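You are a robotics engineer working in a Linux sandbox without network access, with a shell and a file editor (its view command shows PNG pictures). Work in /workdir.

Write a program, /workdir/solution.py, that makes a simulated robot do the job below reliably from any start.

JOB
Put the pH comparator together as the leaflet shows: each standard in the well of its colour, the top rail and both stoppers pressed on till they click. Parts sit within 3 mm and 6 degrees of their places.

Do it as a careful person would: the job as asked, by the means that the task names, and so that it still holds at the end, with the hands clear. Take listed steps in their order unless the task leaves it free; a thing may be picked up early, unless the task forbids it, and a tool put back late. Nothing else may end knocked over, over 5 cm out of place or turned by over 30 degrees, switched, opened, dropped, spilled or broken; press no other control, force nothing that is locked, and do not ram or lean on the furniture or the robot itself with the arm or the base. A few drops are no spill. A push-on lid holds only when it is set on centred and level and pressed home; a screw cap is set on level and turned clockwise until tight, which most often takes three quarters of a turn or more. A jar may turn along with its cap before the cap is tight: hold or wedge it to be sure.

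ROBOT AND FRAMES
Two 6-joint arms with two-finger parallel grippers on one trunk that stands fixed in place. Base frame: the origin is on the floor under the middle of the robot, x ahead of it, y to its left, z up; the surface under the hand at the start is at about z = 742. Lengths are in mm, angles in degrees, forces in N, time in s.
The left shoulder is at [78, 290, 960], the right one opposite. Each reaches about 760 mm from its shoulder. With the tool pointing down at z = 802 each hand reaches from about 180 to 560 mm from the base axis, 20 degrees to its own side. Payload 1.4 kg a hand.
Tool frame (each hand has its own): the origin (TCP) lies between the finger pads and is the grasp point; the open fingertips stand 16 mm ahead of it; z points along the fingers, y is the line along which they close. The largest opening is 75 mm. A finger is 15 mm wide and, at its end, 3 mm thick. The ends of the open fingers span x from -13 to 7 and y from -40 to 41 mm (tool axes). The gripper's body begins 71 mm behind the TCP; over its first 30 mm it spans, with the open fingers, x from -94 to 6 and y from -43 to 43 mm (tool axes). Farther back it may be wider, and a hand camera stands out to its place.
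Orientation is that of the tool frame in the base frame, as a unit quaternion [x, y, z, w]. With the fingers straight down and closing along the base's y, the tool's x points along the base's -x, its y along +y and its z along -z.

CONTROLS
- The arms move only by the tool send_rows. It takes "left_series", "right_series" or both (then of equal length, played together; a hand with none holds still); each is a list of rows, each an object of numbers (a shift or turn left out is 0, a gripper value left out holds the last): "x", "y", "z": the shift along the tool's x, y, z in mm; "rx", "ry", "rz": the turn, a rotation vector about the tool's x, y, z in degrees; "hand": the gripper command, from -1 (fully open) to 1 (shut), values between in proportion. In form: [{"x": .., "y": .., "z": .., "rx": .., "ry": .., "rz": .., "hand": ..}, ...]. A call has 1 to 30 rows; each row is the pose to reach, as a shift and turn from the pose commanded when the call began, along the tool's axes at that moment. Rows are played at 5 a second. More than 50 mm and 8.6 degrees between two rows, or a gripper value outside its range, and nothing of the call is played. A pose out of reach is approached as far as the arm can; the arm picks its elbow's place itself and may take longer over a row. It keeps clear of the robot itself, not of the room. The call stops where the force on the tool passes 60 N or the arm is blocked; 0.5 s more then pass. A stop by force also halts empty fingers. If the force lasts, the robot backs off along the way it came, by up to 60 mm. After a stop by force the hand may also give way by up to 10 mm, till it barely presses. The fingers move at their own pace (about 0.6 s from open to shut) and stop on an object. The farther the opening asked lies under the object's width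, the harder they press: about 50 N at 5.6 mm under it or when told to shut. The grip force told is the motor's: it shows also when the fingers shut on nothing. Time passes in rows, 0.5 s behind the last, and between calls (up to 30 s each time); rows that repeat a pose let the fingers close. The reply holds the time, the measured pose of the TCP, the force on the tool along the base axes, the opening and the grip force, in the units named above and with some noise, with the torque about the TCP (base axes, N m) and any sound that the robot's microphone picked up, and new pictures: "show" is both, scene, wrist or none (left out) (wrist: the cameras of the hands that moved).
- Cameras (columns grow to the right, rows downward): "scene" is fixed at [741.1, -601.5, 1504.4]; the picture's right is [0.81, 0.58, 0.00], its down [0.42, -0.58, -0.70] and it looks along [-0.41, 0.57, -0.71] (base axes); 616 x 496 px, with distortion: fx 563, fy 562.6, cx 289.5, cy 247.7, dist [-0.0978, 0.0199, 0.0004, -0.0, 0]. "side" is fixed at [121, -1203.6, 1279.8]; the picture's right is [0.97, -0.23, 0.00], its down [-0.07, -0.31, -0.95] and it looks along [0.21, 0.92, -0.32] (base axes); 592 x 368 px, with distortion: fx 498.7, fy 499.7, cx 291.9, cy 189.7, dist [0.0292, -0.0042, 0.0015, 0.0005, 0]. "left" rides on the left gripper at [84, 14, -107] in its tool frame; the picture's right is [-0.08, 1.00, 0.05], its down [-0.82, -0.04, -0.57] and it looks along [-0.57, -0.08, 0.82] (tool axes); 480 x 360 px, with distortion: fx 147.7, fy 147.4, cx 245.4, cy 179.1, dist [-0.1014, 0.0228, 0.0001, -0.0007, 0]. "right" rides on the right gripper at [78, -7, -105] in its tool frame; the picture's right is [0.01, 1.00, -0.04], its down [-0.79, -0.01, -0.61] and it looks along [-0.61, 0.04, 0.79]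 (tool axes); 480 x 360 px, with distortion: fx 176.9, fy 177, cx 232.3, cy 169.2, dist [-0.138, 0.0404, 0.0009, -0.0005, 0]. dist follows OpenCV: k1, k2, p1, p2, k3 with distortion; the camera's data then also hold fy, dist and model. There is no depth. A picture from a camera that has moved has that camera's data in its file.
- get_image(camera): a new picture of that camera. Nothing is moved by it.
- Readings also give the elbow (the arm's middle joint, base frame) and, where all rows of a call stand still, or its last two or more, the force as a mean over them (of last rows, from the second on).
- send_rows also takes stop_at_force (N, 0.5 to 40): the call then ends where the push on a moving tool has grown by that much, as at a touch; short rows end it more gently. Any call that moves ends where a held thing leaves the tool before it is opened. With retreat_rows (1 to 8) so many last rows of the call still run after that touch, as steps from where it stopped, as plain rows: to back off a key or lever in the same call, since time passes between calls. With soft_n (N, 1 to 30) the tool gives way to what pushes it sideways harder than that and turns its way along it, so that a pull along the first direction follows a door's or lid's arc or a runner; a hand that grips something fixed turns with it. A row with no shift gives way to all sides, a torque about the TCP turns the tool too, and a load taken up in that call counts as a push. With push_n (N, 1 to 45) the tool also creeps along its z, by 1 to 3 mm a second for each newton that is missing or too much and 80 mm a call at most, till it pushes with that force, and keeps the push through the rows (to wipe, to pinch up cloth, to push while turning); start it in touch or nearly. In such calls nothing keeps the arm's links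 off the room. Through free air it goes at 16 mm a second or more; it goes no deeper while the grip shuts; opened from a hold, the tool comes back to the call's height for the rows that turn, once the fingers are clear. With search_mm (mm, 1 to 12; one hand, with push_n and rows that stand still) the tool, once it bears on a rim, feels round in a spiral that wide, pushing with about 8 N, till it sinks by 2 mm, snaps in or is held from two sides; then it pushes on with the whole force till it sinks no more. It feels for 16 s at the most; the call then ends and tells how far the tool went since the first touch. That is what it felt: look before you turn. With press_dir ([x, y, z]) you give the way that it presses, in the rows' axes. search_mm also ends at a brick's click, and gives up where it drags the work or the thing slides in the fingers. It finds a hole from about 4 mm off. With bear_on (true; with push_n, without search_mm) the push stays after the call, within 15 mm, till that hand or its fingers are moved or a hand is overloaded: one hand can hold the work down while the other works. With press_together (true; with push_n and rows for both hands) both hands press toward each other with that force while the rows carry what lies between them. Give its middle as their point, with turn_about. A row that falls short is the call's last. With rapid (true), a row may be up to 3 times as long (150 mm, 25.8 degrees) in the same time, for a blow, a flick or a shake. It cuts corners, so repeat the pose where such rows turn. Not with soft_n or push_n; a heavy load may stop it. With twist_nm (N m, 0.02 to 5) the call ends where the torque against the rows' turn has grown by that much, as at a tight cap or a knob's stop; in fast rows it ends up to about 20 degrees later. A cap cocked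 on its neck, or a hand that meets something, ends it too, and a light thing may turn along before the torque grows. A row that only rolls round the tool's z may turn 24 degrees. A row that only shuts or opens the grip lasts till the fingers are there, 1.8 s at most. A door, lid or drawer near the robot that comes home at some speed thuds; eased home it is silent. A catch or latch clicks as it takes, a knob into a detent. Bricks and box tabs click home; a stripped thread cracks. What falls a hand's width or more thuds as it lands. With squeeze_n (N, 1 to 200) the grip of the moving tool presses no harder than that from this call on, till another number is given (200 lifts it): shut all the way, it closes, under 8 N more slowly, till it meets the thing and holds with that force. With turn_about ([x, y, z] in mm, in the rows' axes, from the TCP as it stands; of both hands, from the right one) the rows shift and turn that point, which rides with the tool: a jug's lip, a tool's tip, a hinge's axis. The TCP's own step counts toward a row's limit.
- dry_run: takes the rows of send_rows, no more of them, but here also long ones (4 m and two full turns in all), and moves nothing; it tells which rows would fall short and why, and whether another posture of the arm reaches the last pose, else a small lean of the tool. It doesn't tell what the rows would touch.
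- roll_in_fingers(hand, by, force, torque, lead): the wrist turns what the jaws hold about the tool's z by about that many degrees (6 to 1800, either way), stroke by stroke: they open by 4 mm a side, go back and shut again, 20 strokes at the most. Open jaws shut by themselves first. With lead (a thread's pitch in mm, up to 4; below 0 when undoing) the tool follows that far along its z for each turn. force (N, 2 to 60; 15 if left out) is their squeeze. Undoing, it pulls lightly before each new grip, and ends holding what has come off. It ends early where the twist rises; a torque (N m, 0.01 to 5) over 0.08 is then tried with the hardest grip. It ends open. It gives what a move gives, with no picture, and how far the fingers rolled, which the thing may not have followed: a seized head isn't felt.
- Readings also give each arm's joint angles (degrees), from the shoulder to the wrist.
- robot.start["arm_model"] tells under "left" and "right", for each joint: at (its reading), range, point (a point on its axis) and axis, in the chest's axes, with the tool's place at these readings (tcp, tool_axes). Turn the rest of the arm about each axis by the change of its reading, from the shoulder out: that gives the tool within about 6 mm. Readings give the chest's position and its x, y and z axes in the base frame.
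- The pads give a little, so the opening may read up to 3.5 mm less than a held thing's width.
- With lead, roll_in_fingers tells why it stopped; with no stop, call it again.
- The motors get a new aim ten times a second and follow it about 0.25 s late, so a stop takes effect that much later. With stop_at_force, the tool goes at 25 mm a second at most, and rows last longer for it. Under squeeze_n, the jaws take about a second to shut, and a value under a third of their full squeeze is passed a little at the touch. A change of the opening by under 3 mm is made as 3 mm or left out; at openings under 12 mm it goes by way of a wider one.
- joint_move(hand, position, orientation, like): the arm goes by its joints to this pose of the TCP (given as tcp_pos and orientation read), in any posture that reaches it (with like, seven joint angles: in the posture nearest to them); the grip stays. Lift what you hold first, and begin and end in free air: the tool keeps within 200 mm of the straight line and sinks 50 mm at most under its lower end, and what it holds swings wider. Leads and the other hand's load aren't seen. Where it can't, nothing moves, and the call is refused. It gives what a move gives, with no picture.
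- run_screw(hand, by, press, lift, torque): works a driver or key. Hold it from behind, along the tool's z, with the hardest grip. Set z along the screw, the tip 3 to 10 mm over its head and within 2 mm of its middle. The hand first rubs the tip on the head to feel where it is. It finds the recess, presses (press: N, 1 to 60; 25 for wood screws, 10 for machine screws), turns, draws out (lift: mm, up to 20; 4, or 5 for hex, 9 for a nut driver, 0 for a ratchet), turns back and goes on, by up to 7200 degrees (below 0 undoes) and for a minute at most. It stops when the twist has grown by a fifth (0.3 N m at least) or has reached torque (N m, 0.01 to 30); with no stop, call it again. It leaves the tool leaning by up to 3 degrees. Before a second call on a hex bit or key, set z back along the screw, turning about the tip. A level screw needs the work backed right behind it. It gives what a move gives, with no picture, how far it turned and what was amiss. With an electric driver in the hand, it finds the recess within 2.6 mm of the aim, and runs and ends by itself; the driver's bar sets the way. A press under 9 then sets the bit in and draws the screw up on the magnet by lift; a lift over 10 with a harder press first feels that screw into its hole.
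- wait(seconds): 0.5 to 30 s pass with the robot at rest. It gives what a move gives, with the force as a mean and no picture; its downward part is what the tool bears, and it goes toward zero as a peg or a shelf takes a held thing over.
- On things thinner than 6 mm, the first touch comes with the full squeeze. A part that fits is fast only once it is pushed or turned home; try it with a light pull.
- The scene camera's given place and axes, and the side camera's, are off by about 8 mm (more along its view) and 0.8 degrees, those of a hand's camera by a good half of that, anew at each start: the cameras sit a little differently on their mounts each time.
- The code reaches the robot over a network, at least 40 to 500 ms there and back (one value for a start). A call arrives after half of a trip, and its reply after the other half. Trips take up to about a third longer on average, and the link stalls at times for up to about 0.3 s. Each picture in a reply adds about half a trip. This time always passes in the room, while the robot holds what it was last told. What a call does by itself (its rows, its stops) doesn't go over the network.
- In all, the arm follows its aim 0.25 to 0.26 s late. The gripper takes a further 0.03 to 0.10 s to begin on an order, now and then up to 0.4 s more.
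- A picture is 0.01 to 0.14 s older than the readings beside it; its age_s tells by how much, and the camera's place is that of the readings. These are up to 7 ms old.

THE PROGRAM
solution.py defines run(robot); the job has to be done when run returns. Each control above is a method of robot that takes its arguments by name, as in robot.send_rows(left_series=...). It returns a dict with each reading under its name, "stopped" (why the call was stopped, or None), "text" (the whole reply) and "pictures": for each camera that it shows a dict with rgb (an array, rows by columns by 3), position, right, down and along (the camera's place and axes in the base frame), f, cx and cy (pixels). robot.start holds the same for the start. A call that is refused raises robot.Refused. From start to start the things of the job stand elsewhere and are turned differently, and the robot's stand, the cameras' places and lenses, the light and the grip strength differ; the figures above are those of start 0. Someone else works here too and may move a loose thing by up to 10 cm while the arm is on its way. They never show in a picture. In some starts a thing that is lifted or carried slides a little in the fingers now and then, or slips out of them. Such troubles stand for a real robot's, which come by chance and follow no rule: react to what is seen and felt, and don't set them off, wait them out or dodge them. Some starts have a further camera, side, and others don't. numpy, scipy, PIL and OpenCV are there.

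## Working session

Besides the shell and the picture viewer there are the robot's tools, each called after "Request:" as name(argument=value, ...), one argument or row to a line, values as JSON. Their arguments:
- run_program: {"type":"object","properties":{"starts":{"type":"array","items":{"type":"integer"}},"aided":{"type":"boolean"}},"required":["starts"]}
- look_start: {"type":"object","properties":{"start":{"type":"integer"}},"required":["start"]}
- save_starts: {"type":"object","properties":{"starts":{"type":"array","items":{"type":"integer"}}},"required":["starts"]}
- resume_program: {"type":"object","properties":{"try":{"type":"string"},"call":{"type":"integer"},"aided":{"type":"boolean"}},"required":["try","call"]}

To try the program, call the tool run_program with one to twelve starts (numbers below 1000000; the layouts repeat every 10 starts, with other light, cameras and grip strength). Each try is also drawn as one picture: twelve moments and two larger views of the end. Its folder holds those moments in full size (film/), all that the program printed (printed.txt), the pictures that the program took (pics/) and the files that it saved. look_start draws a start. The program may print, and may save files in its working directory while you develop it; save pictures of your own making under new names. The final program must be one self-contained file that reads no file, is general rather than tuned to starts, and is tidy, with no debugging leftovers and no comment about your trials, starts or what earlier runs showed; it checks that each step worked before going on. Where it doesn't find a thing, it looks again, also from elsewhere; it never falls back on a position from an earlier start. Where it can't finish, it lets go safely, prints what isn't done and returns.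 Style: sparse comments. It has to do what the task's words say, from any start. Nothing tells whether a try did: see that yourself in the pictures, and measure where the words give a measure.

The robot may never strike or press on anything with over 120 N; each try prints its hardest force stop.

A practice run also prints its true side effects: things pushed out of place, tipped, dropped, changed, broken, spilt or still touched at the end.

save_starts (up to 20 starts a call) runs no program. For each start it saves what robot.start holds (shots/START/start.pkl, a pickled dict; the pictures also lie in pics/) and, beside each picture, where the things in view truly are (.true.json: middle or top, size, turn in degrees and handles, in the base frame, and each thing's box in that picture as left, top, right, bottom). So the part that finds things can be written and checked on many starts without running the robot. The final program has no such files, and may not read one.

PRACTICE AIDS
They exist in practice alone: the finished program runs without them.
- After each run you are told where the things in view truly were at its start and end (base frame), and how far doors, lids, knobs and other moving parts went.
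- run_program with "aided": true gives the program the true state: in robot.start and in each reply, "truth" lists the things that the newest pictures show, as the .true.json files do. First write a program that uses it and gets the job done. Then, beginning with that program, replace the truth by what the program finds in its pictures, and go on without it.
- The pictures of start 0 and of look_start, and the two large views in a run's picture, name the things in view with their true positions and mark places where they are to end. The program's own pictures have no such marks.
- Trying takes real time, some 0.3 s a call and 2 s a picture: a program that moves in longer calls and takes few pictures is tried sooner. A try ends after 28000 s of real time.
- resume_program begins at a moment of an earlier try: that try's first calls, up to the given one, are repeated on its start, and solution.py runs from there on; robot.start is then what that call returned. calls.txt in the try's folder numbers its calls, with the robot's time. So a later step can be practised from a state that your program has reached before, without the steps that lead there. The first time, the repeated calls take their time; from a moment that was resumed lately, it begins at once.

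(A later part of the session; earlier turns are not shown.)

```bash
cd /workdir && cat src/c_vis.py src/c_wfind.py
```

```text
# ---------------------------------------------------------------- pictures

class View:
    """A picture with its lens; T is the camera's pose."""

    def __init__(self, picture):
        self.image = picture["rgb"].astype(np.float32)
        self.size = np.array(self.image.shape[1::-1])
        self.f = np.array([picture["f"], picture.get("fy", picture["f"])])
        self.c = np.array([picture["cx"], picture["cy"]])
        self.dist = np.array(picture.get("dist", np.zeros(5)))
        axes = np.c_[picture["right"], picture["down"], picture["along"]]
        self.T = pose(picture["position"], Rotation.from_matrix(axes).as_matrix())
        self.mask = np.zeros(self.image.shape[:2], np.uint8)
        r = np.linspace(0, 4, 400)
        bent = r * (1 + self.dist[0] * r ** 2 + self.dist[1] * r ** 4 + self.dist[4] * r ** 6)
        n = np.argmax((np.gradient(bent) <= 0) | (bent * self.f[0] > 0.55 * norm(self.size)) | (r == 4))
        self.radii = bent[:n], r[:n]

    @property
    def eye(self):
        return self.T[:3, 3]

    def lens(self, X):
        z = np.maximum(X[..., 2], 1e-3)
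        x, y = X[..., 0] / z, X[..., 1] / z
        valid = x * x + y * y <= self.radii[1][-1] ** 2
        r = np.minimum(x * x + y * y, self.radii[1][-1] ** 2)
        k1, k2, p1, p2, k3 = self.dist
        g = 1 + r * (k1 + r * (k2 + r * k3))
        return np.stack([x * g + valid * (2 * p1 * x * y + p2 * (r + 2 * x * x)),
                         y * g + valid * (p1 * (r + 2 * y * y) + 2 * p2 * x * y)], -1) * self.f + self.c

    def project(self, X, T=None):
        T = self.T if T is None else T
        return self.lens((X - T[:3, 3]) @ T[:3, :3])

    def on_plane(self, u, z):
        v = (np.asarray(u, float) - self.c) / self.f
        r = norm(v, axis=-1, keepdims=True) + 1e-9
        d = np.concatenate([v * np.interp(r, *self.radii) / r, np.ones_like(r)], -1) @ self.T[:3, :3].T
        return self.eye + d * (z - self.eye[2]) / d[..., 2:]

    def sample(self, u, image=None):
        image = self.image if image is None else image
        n = u.size // 2
        flat = np.zeros((n // 1000 + 1, 1000, 2), np.float32)
        flat.reshape(-1, 2)[:n] = np.clip(u.reshape(-1, 2), -9, 9999)
        out = cv2.remap(image, flat, None, cv2.INTER_LINEAR, borderMode=cv2.BORDER_REPLICATE)
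        return out.reshape(-1, *image.shape[2:])[:n].reshape(u.shape[:-1] + image.shape[2:])

    def clear(self, u, margin=2):
        return ((u > margin) & (u < self.size - 1 - margin)).all(-1) & (self.sample(u, self.mask) == 0)

    def sees(self, X, things):
        seen = self.clear(self.project(X))
        for thing in things:
            seen &= ~thing.hides(self.eye, X, 1.0 if thing.kind in SHAPES else -0.3)
        return seen

    def across(self, X, along):
        """The pixels of edge samples and the normals to the edges there."""
        u = self.project(X)
        t = self.project(X + 0.2 * along) - u
        return u, t[..., ::-1] * [1, -1] / (norm(t, axis=-1, keepdims=True) + 1e-9)

    def contrast(self, u, n):
        """How clearly, from 0 to 1, an edge with normal n passes through pixel u."""
        g = norm(self.sample(u + n) - self.sample(u - n), axis=-1)
        return self.clear(u) * g / (g + 30)

    def match(self, X, along, reach):
        """Seek edges across the projected samples: their pixels, normals and strengths from 0 to 1."""
        u, n = self.across(X, along)
        t = n[:, ::-1] * [-1, 1]
        k = np.arange(-reach - 1.5, reach + 1.51, 0.5)
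        across = u[:, None] + k[:, None] * n[:, None]
        I = sum(self.sample(across + s * t[:, None]) for s in (-0.7, 0, 0.7)) / 3
        g = norm(I[:, 4:] + I[:, 3:-1] - I[:, 1:-3] - I[:, :-4], axis=2) / 5.2
        k = k[3:-3]
        peak = (g[:, 1:-1] >= g[:, :-2]) & (g[:, 1:-1] > g[:, 2:])
        score = peak * np.sqrt(g[:, 1:-1]) * np.exp(-0.5 * (k / reach) ** 2)
        i, j = np.arange(len(X)), score.argmax(1)
        a, b, c = g[i, j], g[i, j + 1], g[i, j + 2]
        d = np.clip(k[j] + 0.25 * (a - c) / np.minimum(a - 2 * b + c, -1e-6), -reach, reach)
        return u + n * d[:, None], n, peak.any(1) * np.clip((b - 1.5) / 6, 0, 1)


class Matches:
    """The edges of one thing as found in one view."""

    def __init__(self, view, thing, others, reach):
        E = thing.edges(view.eye)
        E = E[view.sees(apply(thing.T, E[:, :3]), others)]
        self.view, self.X = view, E[:, :3]
        self.u, self.n, self.strength = view.match(apply(thing.T, self.X), E[:, 3:] @ thing.T[:3, :3].T, reach)
        self.weight = self.strength / (1 + (self.miss(thing.T) / (0.22 * reach)) ** 2)

    def miss(self, T, camera=None):
        return ((self.view.project(apply(T, self.X), camera) - self.u) * self.n).sum(1)

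    def residual(self, T, camera=None):
        return self.miss(T, camera) * np.sqrt(self.weight) / 0.6


def seen_edges(view, thing, others):
    """A thing's edge samples that the view shows: points and directions."""
    E = thing.edges(view.eye)
    E = np.c_[apply(thing.T, E[:, :3]), E[:, 3:] @ thing.T[:3, :3].T]
    return E[view.sees(E[:, :3], others)]


def best_shift(view, E):
    """Some of the edge samples and their pixels, after the one shift of them all that fits the picture best."""
    u, n = view.across(E[:, :3], E[:, 3:])
    shifts = grid(*[np.arange(-15, 16, 1.5)] * 2).T
    span = norm(view.project(E[:, :3] + E[:, 3:]) - u, axis=1)
    some = np.s_[::len(E) // 12 + 1]
    return E[some, :3], u[some] + shifts[(view.contrast(u + shifts[:, None], n) @ span).argmax()]


def locate_camera(view, spread, block, parts, thorough):
    """Fit view.T, whose covariance is spread, and the block's place on the board to their edges.

    Returns what the picture tells about the camera, as an information matrix and vector, or None.
    """
    T0, B0 = view.T, block.T

    def poses(v):
        return nudged(B0, np.r_[v[6:8], 0, 0, 0, v[8]]), nudged(T0, v[:6])

    def fit(reaches, loose, slid, points=(), pixels=()):
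        prior, v = inv(block_diag(spread + loose, block.spread + np.diag([slid, slid, slid / 3]) ** 2)), np.zeros(9)

        def solve(residual):
            r, A = jacobian(lambda x: residual(*poses(x)).ravel(), v)
            return v - np.linalg.solve(A.T @ A + prior, A.T @ r + prior @ v), A.T @ A + prior

        for _ in range(4 if len(points) else 0):
            v = solve(lambda B, T: view.project(apply(B @ inv(B0), points), T) - pixels)[0]
        for reach in reaches:
            B, view.T = poses(v)
            a, b = Matches(view, block.at(B), parts + [RACKS], reach), Matches(view, RACKS, parts + [block.at(B)], reach)
            v, info = solve(lambda B, T: np.r_[a.residual(B, T), b.residual(RACKS.T, T)])
        view.T = T0
        support = min((a.weight.sum() + b.weight.sum()) / (len(a.X) + len(b.X) + 20), (a.weight.sum() + 50) / (len(a.X) + 50))
        return support - 0.03 * (len(points) > 0), v, inv(info), spread + loose

    fits, wide = [fit((3, 2, 2), 0, 0)], (6, 5, 4, 3, 2, 2, 2)
    if thorough or fits[0][0] < 0.5:
        E = seen_edges(view, block, parts)
        both = np.r_[E, seen_edges(view, RACKS, parts + [block])]
        if len(both) > 40:
            fits.append(fit(wide, np.diag([1.5] * 3 + [0.7] * 3) ** 2, 0, *best_shift(view, both)))
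        if len(E) > 100:
            fits.append(fit(wide, 0, 5, *best_shift(view, E)))
    if thorough or max(f[0] for f in fits) < 0.45:
        rings = find_rings(view, apply(B0, RINGS[3]), 170, range(-60, 61, 2))
        if rings:
            fits.append(fit(wide, 0, 0 if thorough else 50, apply(B0, RINGS[list(rings)]), list(rings.values())))
    view.support, v, spreads, prior = max(fits, key=lambda f: f[0])
    if view.support < (0.4 if thorough else 0.34):
        view.support = 0
        return None
    (block.T, view.T), block.spread = poses(v), spreads[6:, 6:] + np.diag([0.1, 0.1, 0.03]) ** 2
    return inv(spreads[:6, :6]) - inv(prior), inv(spreads[:6, :6]) @ v[:6]


def hue_strength(rgb, hue):
    a, b = rgb[..., 0] - (rgb[..., 1] + rgb[..., 2]) / 2, 0.866 * (rgb[..., 1] - rgb[..., 2])
    c, s = float(np.cos(np.radians(hue))), float(np.sin(np.radians(hue)))
    return np.maximum(0, a * c + b * s - 1.3 * np.abs(b * c - a * s))


def find_rings(view, centre, half, yaws):
    """Seek the row of coloured wells on the level plane round centre: {ring's index: pixel}."""
    step, pad = 1.5, 90
    g = np.arange(-half, half, step)
    u = view.project(np.stack(np.broadcast_arrays(centre[0] + g[:, None], centre[1] + g, centre[2]), -1))
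    top = view.sample(u) * view.clear(u)[..., None]
    r = np.hypot(*np.mgrid[-12:13, -12:13]) * step
    ring, rest = np.exp(-0.5 * ((r - 9.5) / 2.5) ** 2), 2.0 * (r < 4) + ((r > 14) & (r < 18))
    maps = [cv2.filter2D(hue_strength(top, h), -1, ring / ring.sum() - rest / rest.sum()) for h in HUES.values()]
    soft = [np.pad(np.sqrt(np.maximum(cv2.dilate(m, np.ones((3, 3))), 0)), pad) for m in maps]
    best, n = -1, len(g)
    for yaw, pitch in itertools.product(np.radians(yaws), np.arange(26, 36)):
        steps = np.round(np.arange(-3, 4)[:, None] * pitch / step * [-np.sin(yaw), np.cos(yaw)]).astype(int)
        total = sum(m[pad + i:pad + i + n, pad + j:pad + j + n] for m, (i, j) in zip(soft, steps))
        if total.max() > best:
            best, cells = total.max(), np.unravel_index(total.argmax(), total.shape) + steps
    rings = {}
    for k, (i, j) in enumerate(cells):
        if 3 <= min(i, j) and max(i, j) < n - 3:
            near = maps[k][i - 3:i + 4, j - 3:j + 4]
            if near.max() > 4:
                rings[k] = u[i - 3:i + 4, j - 3:j + 4].reshape(-1, 2)[near.argmax()]
    return rings if len(rings) >= 5 else {}


def edge_map(views, z, xs, ys):
    """The edges that the views agree on at height z, each as strength * exp(2i * direction of its normal)."""
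    total, weight = np.zeros((len(xs), len(ys)), np.complex64), np.full((len(xs), len(ys)), 0.03, np.float32)
    for view in views:
        i, j = (np.flatnonzero(abs(g - e) < 1.3 * view.eye[2]) for g, e in zip((xs, ys), view.eye))
        i, j = i[:len(i) // 5 * 5], j[:len(j) // 5 * 5]
        if len(i) and len(j):
            X = np.stack(np.broadcast_arrays(xs[i[2::5], None], ys[j[2::5]], z), -1)
            u, far = view.project(X), norm(view.eye - X, axis=-1)
            w = view.clear(u, 6) * ((view.eye[2] - z) / far) ** 2 * (200 / far) ** 2
            w = w * cv2.erode((w > 0).astype(np.uint8), None, borderValue=0)
            u, w = (cv2.resize(a.astype(np.float32), (len(j), len(i))) for a in (u, w))
            top = cv2.remap(view.image, u, None, cv2.INTER_LINEAR)
            g = np.square(cv2.Sobel(top, -1, 0, 1) + 1j * cv2.Sobel(top, -1, 1, 0)).sum(-1)
            window = np.s_[i[0]:i[-1] + 1, j[0]:j[-1] + 1]
            total[window] += w * g / (abs(g) + 50 ** 2)
            weight[window] += w
    return total / weight


def outline_peaks(edges, outline, yaws, count):
    """The best places for a level outline in an edge map: (score, row, column, yaw)."""
    best, angle = np.zeros(edges.shape, np.float32), np.zeros(edges.shape)
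    half = int(abs(outline[:, :2]).max() * 1.1) + 2
    for yaw in yaws:
        R, kernel = about(2, yaw), np.zeros((2 * half + 1,) * 2, np.complex64)
        cells = np.round(outline[:, :3] @ R.T).astype(int) + half
        np.add.at(kernel, (cells[:, 0], cells[:, 1]), -np.exp(2j * np.radians(heading(outline[:, 3:]) + yaw)))
        score = sum(cv2.filter2D(f(edges).copy(), -1, f(kernel).copy()) for f in (np.real, np.imag)) / len(outline)
        angle[score > best], best = yaw, np.maximum(best, score)
    i, j = np.nonzero((best == cv2.dilate(best, np.ones((15, 15)))) & (best > 0.08))
    return sorted(zip(best[i, j], i, j, angle[i, j]), reverse=True)[:count]


def fit_pose(thing, views, others, doubt, reaches=(3, 2, 2), axes=None):
    """Fit a thing to the views. doubt is how far it may shift along and turn about axes. Returns pose and support."""
    axes = pose(thing.T[:3, 3]) if axes is None else axes
    local, prior, v = inv(axes) @ thing.T, np.diag(np.maximum(doubt, 1e-3) ** -2.0), np.zeros(6)
    for reach in reaches:
        found = [Matches(view, thing.at(axes @ nudged(pose(), v) @ local), others, reach) for view in views]
        r, A = jacobian(lambda x: np.concatenate([m.residual(axes @ nudged(pose(), x) @ local) for m in found]), v)
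        v = v - np.linalg.solve(A.T @ A + prior, A.T @ r + prior @ v)
    return axes @ nudged(pose(), v) @ local, sum(m.weight.sum() for m in found) / (len(r) + 10)


def refit(thing, views, others, axes, guesses):
    """The best fit from several guesses, each a nudge along and about axes, its doubt and a handicap."""
    fits = [fit_pose(thing.at(axes @ nudged(pose(), v) @ inv(axes) @ thing.T), views, others, doubt, (4, 3, 2, 2), axes)
            for v, doubt, _ in guesses]
    return fits[np.argmax([fit[1] - guess[2] for fit, guess in zip(fits, guesses)])]


def colour(views, thing, z, others):
    """The median hue, saturation and value of a thing's side at height z, or of its top."""
    found = []
    for view in views:
        eye = apply(inv(thing.T), view.eye) - z * UP
        toward = eye * [1, thing.round, 0]
        toward /= norm(toward) + 1e-9
        if z >= thing.height or toward @ eye > 0.3 * norm(eye):
            X = apply(thing.T, [z * UP + toward * thing.radius * (z < thing.height)])
            found += list(view.sample(view.project(X))[view.sees(X, others)])
    return cv2.cvtColor(np.float32([[np.median(found or [(0, 0, 0)], axis=0)]]), cv2.COLOR_RGB2HSV)[0, 0]


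def looks_right(part, views, others):
    """Whether the colours at the part's pose are the part's own."""
    top = part.height - 5 * (tilt(part.T) > 30)
    (hue, tint, light), side = (colour(views, part, z, others) for z in (top, 0.65 * part.height))
    if part.kind == "rail":
        return 0 < light < 140
    if part.kind == "bottle":
        return tint > 0.3 and abs(wrap(hue)) < 25
    return tint < 0.26 and light > 115 and (part.kind != "standard" or side[1] > 0.33)


def sort_standards(parts):
    """Share out the poses found among the standards so that the hues seen there fit best."""
    found = [(part.T, part.hue) for part in parts if part.T is not None]
    misfit = wrap(np.subtract.outer([hue for _, hue in found], [HUES[part.name.split()[0]] for part in parts]))
    for part in parts:
        part.T = None
    for i, j in zip(*linear_sum_assignment(np.minimum(misfit ** 2, 40 ** 2))):
        if abs(misfit[i, j]) < 25:
            parts[j].T, parts[j].hue = found[i]


def is_free(part, things):
    top = apply(part.T, [0, 0, 0.8 * part.height])
    return min(thing.distance(top) for thing in things) > min(part.radius, 6) - 1


def attitudes(part, fallen):
    """The ways in which a part may rest: its poses over the ground, its outline from above, that outline's height and yaws."""
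    r, l, h = part.solids[-1 if part.round else 0].hi
    ways = [([pose()], circle(0, r, 64), h, [0]) if part.round else ([pose()], rectangle(-r, r, -l, l, 0, 1), h, range(0, 180, 2))]
    if fallen:
        half = part.half_width(UP)
        lying = [pose(part.radius * UP, about(1, a)) @ pose((half - h) * UP) for a in (-90, 90)]
        ways.append((lying, rectangle(-half, half, -part.length, part.length, 0, 1), part.radius * (2 - part.round),
                     range(0, 180, 5 if part.round else 2)))
    if fallen and part.kind == "stopper":
        ways.append(([pose(h * UP, about(1, 180))], circle(0, r, 64), h - part.solids[0].hi[2], [0]))
    return ways


def candidates(part, views, things, xs, ys, fallen):
    """Poses at which the views show the part, the clearest first, each with the views that show it best."""
    found = []
    grounds = (0, TABLE_Z, 7.5, 14.4, 22) if fallen else (0, TABLE_Z)
    for (poses, outline, height, yaws), ground in itertools.product(attitudes(part, fallen), grounds):
        z = ground + 1.5 * (part.kind == "rail")
        peaks = outline_peaks(edge_map(views, z + height, xs, ys), outline, yaws, 30 if part.round else 4)
        for (score, i, j, yaw), rest in itertools.product(peaks, poses):
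            axes = pose((xs[i], ys[j], z), about(2, yaw))
            guess, lying = part.at(axes @ rest), abs(rest[2, 2]) < 0.5
            rim = BOARD.distance(np.array([xs[i], ys[j], TABLE_Z / 2]))
            if score < 0.25 or not (rim < 3 if ground >= 0 else rim > -3 or not part.round) or not is_free(guess, things):
                continue
            near = sorted((v for v in views if v.clear(v.project(guess.middle))), key=lambda v: norm(v.eye - guess.middle))[:6]
            if near and (not part.round or looks_right(guess, near, things)):
                propped = lying and ground > 0
                doubt = (3, 3, 4 * propped, 0, 8 * propped, 4) if part.round else (3, 5, 3, 1, 0, 2)
                T, support = fit_pose(guess, near, things, (3, 5, 0.5, 0.3, 0, 2) if part.kind == "screen" else doubt,
                                      (3, 3, 2, 2)[not lying:], axes)
                if score * support > 0.1 and is_free(part.at(T), things) and looks_right(part.at(T), near, things):
                    found.append((support * score ** 0.3 * (0.9 if ground > 0 else 1), T, near))
    return sorted(found, key=lambda f: -f[0])
```

```bash
cd /workdir && cat src/d_arm.py
```

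```text
# ---------------------------------------------------------------- arms

JOINTS = [0, 1, 3, 4, 5, 6]
TRUNK = Box(-200, 148, -417, 417, -180, -85)
HULL = [(60, 0, -150), (75, 0, -110), (-44, 38, -60), (-44, -38, -60)]


class Linkage:
    """Closed-form kinematics of one arm in the base frame, for single poses or stacks of them."""

    def __init__(self, model, chest):
        self.rest, self.limits = np.array(model["at"])[JOINTS], np.array(model["range"])[JOINTS].T
        P, A = np.array(model["point"])[JOINTS] + chest, np.array(model["axis"])[JOINTS]
        R = Rotation.from_matrix(np.transpose(model["tool_axes"])).as_matrix()
        self.chest, self.foot, self.swing = chest, P[0], heading(P[3] - P[0])
        out = about(2, self.swing)[:, 0]
        wrist = P[4] + A[4] * ((P[5] - P[4]) @ A[4])
        self.wrist = (wrist - model["tcp"] - chest) @ R
        self.links = np.diff([(p - P[0]) @ (out + 1j * UP) for p in (*P[:4], wrist)])
        self.sign = np.sign([A[0, 2], *(A[1:4] @ np.cross(UP, out)), A[4] @ out, -A[5] @ R[:, 2]])
        self.bend = self.wrist_angles(self.swing, R)
        self.limits[0, 2] = self.rest[2] - np.angle(self.links[1] / self.links[2], deg=True) + 7

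    @staticmethod
    def wrist_angles(swing, R):
        M = about(2, -swing) @ R @ DOWN
        return np.degrees(np.stack([np.arctan2(M[..., 0, 2], M[..., 2, 2]), -np.arcsin(np.clip(M[..., 1, 2], -1, 1)),
                                    np.arctan2(M[..., 1, 0], M[..., 1, 1])], -1))

    def chain(self, q, stretch=0):
        """Upper arm, forearm and wrist link as complex numbers, outward + i * up."""
        d = (q - self.rest) * self.sign
        return self.links[1:] * (1 + stretch / abs(self.links[1:])) * np.exp(-1j * np.radians(np.cumsum(d[..., 1:4], -1)))

    def forward(self, q, stretch=0):
        d = (q - self.rest) * self.sign
        w = self.links[0] + self.chain(q, stretch).sum(-1)
        Z = about(2, self.swing + d[..., 0])
        R = (Z @ about(1, self.bend[0] + d[..., 1:4].sum(-1)) @ about(0, self.bend[1] + d[..., 4])
             @ about(2, self.bend[2] + d[..., 5]) @ DOWN)
        return pose(self.foot + Z[..., 0] * w.real[..., None] + UP * w.imag[..., None] - R @ self.wrist, R)

    def inverse(self, T, stretch=0):
        upper, fore, last = self.links[1:] * (1 + stretch / abs(self.links[1:]))
        w = T[..., :3, 3] + T[..., :3, :3] @ self.wrist - self.foot
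        bend = wrap(self.wrist_angles(heading(w), T[..., :3, :3]) - self.bend)
        z = np.hypot(w[..., 0], w[..., 1]) + 1j * w[..., 2] - self.links[0] - last * np.exp(-1j * np.radians(bend[..., 0]))
        cosine = (abs(z) ** 2 + abs(upper) ** 2 - abs(fore) ** 2) / (2 * abs(z) * abs(upper))
        elbow = z / abs(z) * abs(upper) * np.exp(1j * np.arccos(np.clip(cosine, -1, 1)))
        a, b = -np.angle(elbow / upper, deg=True), -np.angle((z - elbow) / fore, deg=True)
        d = np.stack([heading(w) - self.swing, a, b - a, bend[..., 0] - b, bend[..., 1], bend[..., 2]], -1)
        return self.rest + d * self.sign

    def loads(self, q):
        """Rough gravity torques on the joints, N m."""
        upper, fore, last = np.moveaxis(self.chain(q).real, -1, 0) / 1000
        lean = -0.4 * np.sin(np.radians(self.bend[1] + (q[..., 4] - self.rest[4]) * self.sign[4]))
        return np.stack([0 * last, 30 * upper + 19 * fore + 19 * last, 19 * (fore + last), 19 * last, lean, 0 * last], -1) * self.sign

    def room(self, q):
        """Degrees left to the nearest joint limit; fewer near full stretch, the trunk or the shoulder."""
        X = apply(self.forward(q), HULL)
        free = np.minimum(TRUNK.distance(X - self.chest) - 55, norm(X - self.foot - 60 * UP, axis=-1) - 108)
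        return np.minimum(np.minimum((q - self.limits[0]) * [1, 1, 0.4, 1, 1, 1], self.limits[1] - q).min(-1), free.min(-1) / 3)


# An arm's unknowns: joint zeros, backlash, sag, link lengths, camera mount, stand and the kit's scale.
ZERO, PLAY, SAG, STRETCH, MOUNT, STAND, SCALE = np.s_[0:6, 6:12, 12:18, 18:21, 21:27, 27:33, 33]
GUESS = np.r_[[0] * 6, 0.17, 0.1, 0.05, 0.05, 0.1, 0.08, 0, 0.08, 0, 0.5, 0.85, 0, [0] * 13, 1.0, 0, 1.02]
DOUBT = np.r_[2, 2, 2, 3, 3, 3, [0.06] * 6, 0.01, 0.07, 0.12, 0.3, 0.4, 0.01, [1.2] * 3, [4] * 3, [0.5] * 3,
              20, 20, 15, 0.5, 0.6, 3, 0.05]
JITTER = np.diag(np.square([0.5, 0.5, 0.5, 0.14, 0.14, 0.14]))
# How far each joint trails its command, in degrees: by itself, and more for each N m that it bears.
DRAG, LOAD_DRAG = np.array([[0.42, 0.47, 0.68, 0.8, 0.86, 0.8], [0, 0.12, 0.05, 0, 1.15, 0]])
# How far each joint gives to a N m, and the share of the arm's weight that the motors leave unborne.
GIVE, DROOP = np.degrees(1 / np.array([80, 80, 80, 10, 10, 10])), 0.045
ROW_KEYS = ("x", "y", "z", "rx", "ry", "rz")


class Arm:
    """One arm: a self-calibrating model of where it truly is, and moves that allow for joint friction."""

    def __init__(self, robot, side):
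        self.robot, self.side = robot, side
        self.linkage = Linkage(robot.start["arm_model"][side], np.array(robot.start["chest position"]))
        self.x, self.spread, self.sightings = GUESS.copy(), np.diag(DOUBT ** 2), []
        self.kit = pose()
        self.trim, self.lag = np.zeros(6), np.zeros(6)
        self.held = self.grip = None
        self.snapped, self.shunned = False, []
        self.read(robot.start)
        self.command, self.synced = self.reading, False
        self.bracket = inv(self.reading) @ View(robot.start["pictures"][side]).T

    def read(self, reply):
        def get(key):
            return np.array(reply[f"{self.side}_{key}"], float)

        told = pose(get("tcp_pos"), Rotation.from_quat(get("orientation")).as_matrix())
        q = get("joint angles")[JOINTS]
        r, A = jacobian(lambda x: np.r_[(x - q) / 0.04, offset(self.linkage.forward(x), told) / 0.08], q)
        self.q = q - np.linalg.lstsq(A, r, rcond=None)[0]
        self.reading = self.linkage.forward(self.q)
        self.gap, self.force, self.reply = float(get("finger_gap")), get("wrist_force"), reply
        self.snapped |= any(row.startswith("heard") and ("snap" in row or "click" in row) for row in reply["text"].splitlines())

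    def call(self, control, **arguments):
        try:
            self.read(getattr(self.robot, control)(**arguments))
            hitch = self.reply["stopped"] or "out of reach" * ("out of reach" in self.reply["text"])
        except self.robot.Refused as refusal:
            hitch = str(refusal)
        if hitch:
            self.command, self.synced = self.reading, False
        if self.held:
            self.held.T = self.tool @ self.grip
            if not self.clasps(self.held):
                self.held, hitch = None, "the part slipped out"
        if hitch:
            raise Setback(f"{self.side} hand: {hitch}")

    def tool_at(self, q, lag, x):
        true = q + x[ZERO] - x[PLAY] * lag + x[SAG] * self.linkage.loads(q)
        T = inv(nudged(self.kit, x[STAND])) @ self.linkage.forward(true, x[STRETCH])
        T[..., :3, 3] /= x[SCALE]
        return T

    def camera_on_tool(self, x):
        T = nudged(self.bracket, x[MOUNT])
        T[:3, 3] /= x[SCALE]
        return T

    @property
    def tool(self):
        return self.tool_at(self.q, self.lag, self.x)

    @property
    def foot(self):
        return apply(inv(nudged(self.kit, self.x[STAND])), self.linkage.foot) / self.x[SCALE]

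    def joints_for(self, T):
        T = nudged(self.kit, self.x[STAND]) @ pose(T[..., :3, 3] * self.x[SCALE], T[..., :3, :3])
        q = self.linkage.inverse(T, self.x[STRETCH]) - self.x[ZERO]
        return q - self.x[SAG] * self.linkage.loads(q - self.x[SAG] * self.linkage.loads(q))

    def room(self, T):
        return self.linkage.room(self.joints_for(T))

    # -- seeing

    def hand_mask(self, view):
        mask, back = np.zeros_like(view.mask), inv(nudged(self.bracket, self.x[MOUNT]))

        def fill(points, grow):
            u = view.lens(apply(back, points))[:, None] + grow * circle(0, 1, 8)[:, :2]
            cv2.fillConvexPoly(mask, cv2.convexHull(u.reshape(-1, 2).round().astype(np.int32)), 255)

        for side, k in itertools.product((-1, 1), range(len(FINGER) - 1)):
            fill([(x, side * (self.gap / 2 + t), z) for z, x0, x1, thick in FINGER[k:k + 2]
                  for x in (x0, x1) for t in (0, thick)], 2.5 + 1.5 * k)
        fill(grid((-90, 10), np.linspace(-47, 47, 5), (-62, -101)).T, 9)
        fill(grid((-70, -15), (-30, 30), (-100, -130, -150)).T, 9)
        return mask

    def predict(self, q, lag, T):
        """How far camera pose T is from the model's, and the model's derivative by its unknowns."""
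        r, A = jacobian(lambda x: offset(T, self.tool_at(q, lag, x) @ self.camera_on_tool(x)), self.x, 1e-4)
        return r, -A

    def look(self, block, parts):
        """Take a picture, find the camera's pose from block and board, and learn from it."""
        view = View(self.robot.get_image(camera=self.side)["pictures"][self.side])
        view.mask = self.hand_mask(view)
        view.T = guess = self.tool @ self.camera_on_tool(self.x)
        A = self.predict(self.q, self.lag, guess)[1]
        spread = A @ self.spread @ A.T + JITTER
        seen = locate_camera(view, spread, block, parts, len(self.sightings) < 8)
        if seen:
            soften = inv(np.eye(6) + seen[0] @ JITTER)
            self.learn((self.q, self.lag, guess, soften @ seen[0], soften @ seen[1]))
        view.tool = view.T @ inv(self.camera_on_tool(self.x))
        view.error = offset(view.tool, self.tool)
        return view

    def learn(self, sighting):
        self.sightings.append(sighting)
        anew = len(self.sightings) <= 12
        for _ in range(3 if anew else 1):
            H = np.diag(DOUBT ** -2.0) if anew else inv(self.spread)
            b = H @ (GUESS - self.x) * anew
            for q, lag, T, info, pull in self.sightings if anew else [sighting]:
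                r, A = self.predict(q, lag, T)
                H, b = H + A.T @ info @ A, b + A.T @ (info @ r + pull)
            self.spread = inv(H)
            self.x = self.x + self.spread @ b

    # -- moving

    def send(self, commands, gap=None):
        """Play joint commands as rows. Rows count from the last commanded pose, so that is tracked."""
        commands = np.clip(commands, self.linkage.limits[0] + 1, self.linkage.limits[1] - 1)
        poses = [self.command]
        for T in self.linkage.forward(commands):
            last, d = poses[-1], offset(T, poses[-1])
            n = 1 + int(max(norm(d[:3]) / 48, norm(d[3:]) / 8.3))
            poses += [nudged(last, d * (k + 1) / n) for k in range(n)]
        hand = {} if gap is None else {"hand": float(np.clip(1 - gap / 37.5, -1, 1))}
        for first in range(1, len(poses), 30):
            steps = [offset(inv(self.command) @ T, pose()) for T in poses[first:first + 30]]
            steps = [np.r_[s[:3].round(1), s[3:].round(2)] for s in steps]
            rows = [dict(zip(ROW_KEYS, map(float, s)), **hand) for s in steps]
            self.command = self.command @ nudged(pose(), steps[-1])
            self.call("send_rows", **{self.side + "_series": rows})
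            trail = self.linkage.inverse(self.command) - self.q
            self.lag = np.where(abs(trail) > 0.5 * self.drag(self.q), np.sign(trail), self.lag)

    def drag(self, q):
        return DRAG + LOAD_DRAG * abs(self.linkage.loads(q))

    def sync(self, q=None):
        """Give an absolute command, after which the commanded pose is known exactly."""
        q = np.clip(self.q if q is None else q, self.linkage.limits[0] + 3, self.linkage.limits[1] - 3)
        T = self.linkage.forward(q)
        p, quat = T[:3, 3].round(1), Rotation.from_matrix(T[:3, :3]).as_quat().round(3)
        self.command, self.synced = pose(p, Rotation.from_quat(quat).as_matrix()), True
        self.call("joint_move", hand=self.side, position=p.tolist(), orientation=quat.tolist(), like=np.insert(q, 2, 0).tolist())

    def within_limits(self, q):
        if (q < self.linkage.limits[0] + 1).any() or (q > self.linkage.limits[1] - 1).any():
            raise Setback(f"the {self.side} hand can't get there")
        return q

    def lead(self, path, way, gap=None):
        """Take the joints along path, commanding each ahead by its drag in the way that it turns."""
        ahead = way * (self.drag(path) + self.x[PLAY]) - DROOP * GIVE * self.linkage.loads(path)
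        self.send(np.pad(path + ahead + self.trim, ((0, 2), (0, 0)), "edge"), gap)

    def follow(self, path, gap=None):
        way, last = np.zeros_like(path), self.q - self.x[PLAY] * self.lag
        for k, q in enumerate(path):
            way[k] = np.sign(q - last) * (abs(q - last) > 0.06)
            last = np.where(way[k], q, last)
        for k in range(len(path) - 2, -1, -1):
            way[k] = np.where(way[k], way[k], way[k + 1])
        for k in range(len(path)):
            way[k] = np.where(way[k], way[k], way[k - 1] if k else self.lag)
        self.lead(path, way, gap)

    def arc(self, A, B, pace):
        """Joint path from tool pose A to B that sweeps round the arm's foot; pace is units a row."""
        a, b = A[:3, 3] - self.foot, B[:3, 3] - self.foot
        sweep = wrap(heading(b) - heading(a))
        b, twist = about(2, -sweep) @ b, offset(pose(R=about(2, -sweep) @ B[:3, :3]), A)[3:]
        qa, qb = self.joints_for(A), self.within_limits(self.joints_for(B))
        n = int(max(norm(B[:3, 3] - A[:3, 3]), 6 * (norm(twist) + abs(sweep)), 6 * abs(qb - qa)[5]) / pace * 1.5) + 2
        t = np.arange(1, n + 1) / n
        t = t * t * (3 - 2 * t)
        T = self.tool_at(qa + t[:, None] * (qb - qa), 0, self.x)
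        p = self.foot + (about(2, sweep * t) @ (a + t[:, None] * (b - a))[..., None])[..., 0]
        for share in (1, 0.5, 0):
            path = self.joints_for(shifted(T, share * (p - T[:, :3, 3])))
            if self.linkage.room(path).min() > min(2, self.linkage.room(qa), self.linkage.room(qb)) - 0.5:
                break
        return path

    def move(self, *goals, pace=35, gap=None):
        stops = [self.tool, *goals]
        self.follow(np.concatenate([self.arc(A, B, pace) for A, B in zip(stops, goals)]), gap)

    def shift(self, d, pace):
        self.move(shifted(self.tool, d), pace=pace)

    def levers(self, q, point):
        """How a point of the tool's frame moves with each joint, units a degree."""
        return jacobian(lambda q: apply(self.tool_at(q, 0, self.x), point), q)[1]

    def settle(self, T, points, tolerance, most=np.inf):
        """Come down on pose T until these points of the tool's frame are within tolerance of their places.

        Small corrections make the joints stick and jump, so each try lifts off and brings all of them in sliding.
        False if a try misses by more than most: then something is in the way.
        """
        q = self.within_limits(self.joints_for(T))
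        J = self.levers(q, np.mean(points, axis=0))
        back = np.r_[1, 1.8 * np.sign(J[2, 1:3]), 0, 0, 1.4]
        back[3:5] = np.clip(np.linalg.solve(J[:2, 3:5], -J[:2] @ back), -6, 6)
        for k in range(9):
            self.lead(q + np.outer((1, 1, 1, 1, 0.75, 0.5, 0.25, 0), back), np.outer([1] * 3 + [-1] * 5, np.sign(back)))
            miss = norm((apply(T, points) - apply(self.tool, points)) * [1, 1, 0.6], axis=1).max()
            print(round(miss, 1), end=' ')  # DBG
            if miss > most or self.snapped:
                return False
            if miss < tolerance * (1 + 0.1 * k):
                break
            self.trim = np.clip(self.trim + (q - self.q + self.x[PLAY] * self.lag) / min(k + 1.5, 3), -2, 2)
        return miss < 3 * tolerance

    def press(self, point, most):
        """Bear straight down with a point of the tool, harder and harder until something snaps, then ease off."""
        start = last = self.linkage.inverse(self.command)
        for force in range(4, most + 1, 4):
            command = start - GIVE * force * np.degrees(self.levers(self.q, point)[2]) / 1000
            self.send(np.pad(np.linspace(last, command, 4)[1:], ((0, 1), (0, 0)), "edge"))
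            print('   ', self.force, apply(self.tool, point).round(1), self.snapped)  # DBG
            last = command
            if self.snapped:
                break
        self.send(np.linspace(last, start, 5)[1:])

    def fingers(self, gap):
        self.call("send_rows", **{self.side + "_series": [{"hand": float(np.clip(1 - gap / 37.5, -1, 1))}] * 2})

    def clasps(self, part):
        half = part.half_width(self.grip[1])
        return abs(self.gap + 0.6 - 2 * half * self.x[SCALE]) < 1.2 + 0.1 * half

    def hang(self, T):
        """How far the hand and its load reach below the tool's origin."""
        X = hand_points(self, self.gap)
        if self.held:
            X = np.r_[X, apply(self.grip, self.held.corners)]
        return T[2, 3] - apply(T, X)[:, 2].min()

    def above(self, T, height):
        """T raised till the hand and its load clear a height, and drawn in as far as the arm's reach asks."""
        T = shifted(T, UP * max(0, height + self.hang(T) - T[2, 3]))
        inward = (self.foot - T[:3, 3]) * [1, 1, 0]
        T = shifted(T, np.outer(range(0, 80, 3), inward / norm(inward)))
        return T[np.minimum(self.joints_for(T)[:, 2] - self.linkage.limits[0, 2], 8).argmax()]

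    def rise(self):
        """Go straight up out of whatever the hand is in, and on over the top of everything."""
        high = self.above(self.tool, SAFE_Z)
        climb = high[2, 3] - self.tool[2, 3]
        if climb > 8:
            steps = [self.above(self.tool, SAFE_Z - d) for d in np.linspace(climb, 0, int(climb / 8) + 2)[1:]]
            self.follow(self.joints_for(np.array(steps)))

    def travel(self, T, gap=None):
        """Go to T over the top of everything."""
        self.rise()
        if not self.synced:
            self.sync()
        self.trim = np.zeros(6)
        self.move(self.above(T, SAFE_Z), T, gap=gap)

    def park(self):
        """Draw back to the arm's own side, high over the bench."""
        side = np.sign(self.linkage.foot[1])
        self.sync(self.linkage.inverse(pose(self.linkage.foot + [190, 170 * side, 50], aim(40 * side))))

    def viewpoints(self, target, heights, rolls=(0,), sides=(0,)):
        """Reachable tool poses whose camera has target in the free part of its picture."""
        yaw, pitch, roll, ahead, side, height = grid(range(-100, 101, 20), (-20, -10, 0, 15, 30, 45), rolls,
                                                     (2, 10, 18), sides, heights)
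        R = aim(heading(target - self.foot) + yaw, pitch, roll)
        ray = (R @ about(1, -ahead) @ about(0, side))[:, :, 2]
        eye = target + ray * ((height - target[2]) / np.minimum(ray[:, 2], -0.1))[:, None]
        T = pose(eye - R @ self.camera_on_tool(self.x)[:3, 3], R)
        good = (self.room(T) > 6) & (T[:, 2, 3] > SAFE_Z + 16) & (norm(T[:, :2, 3] - self.foot[:2], axis=1) > 190)
        return T[good], eye[good], np.c_[yaw, pitch, ahead][good]
```

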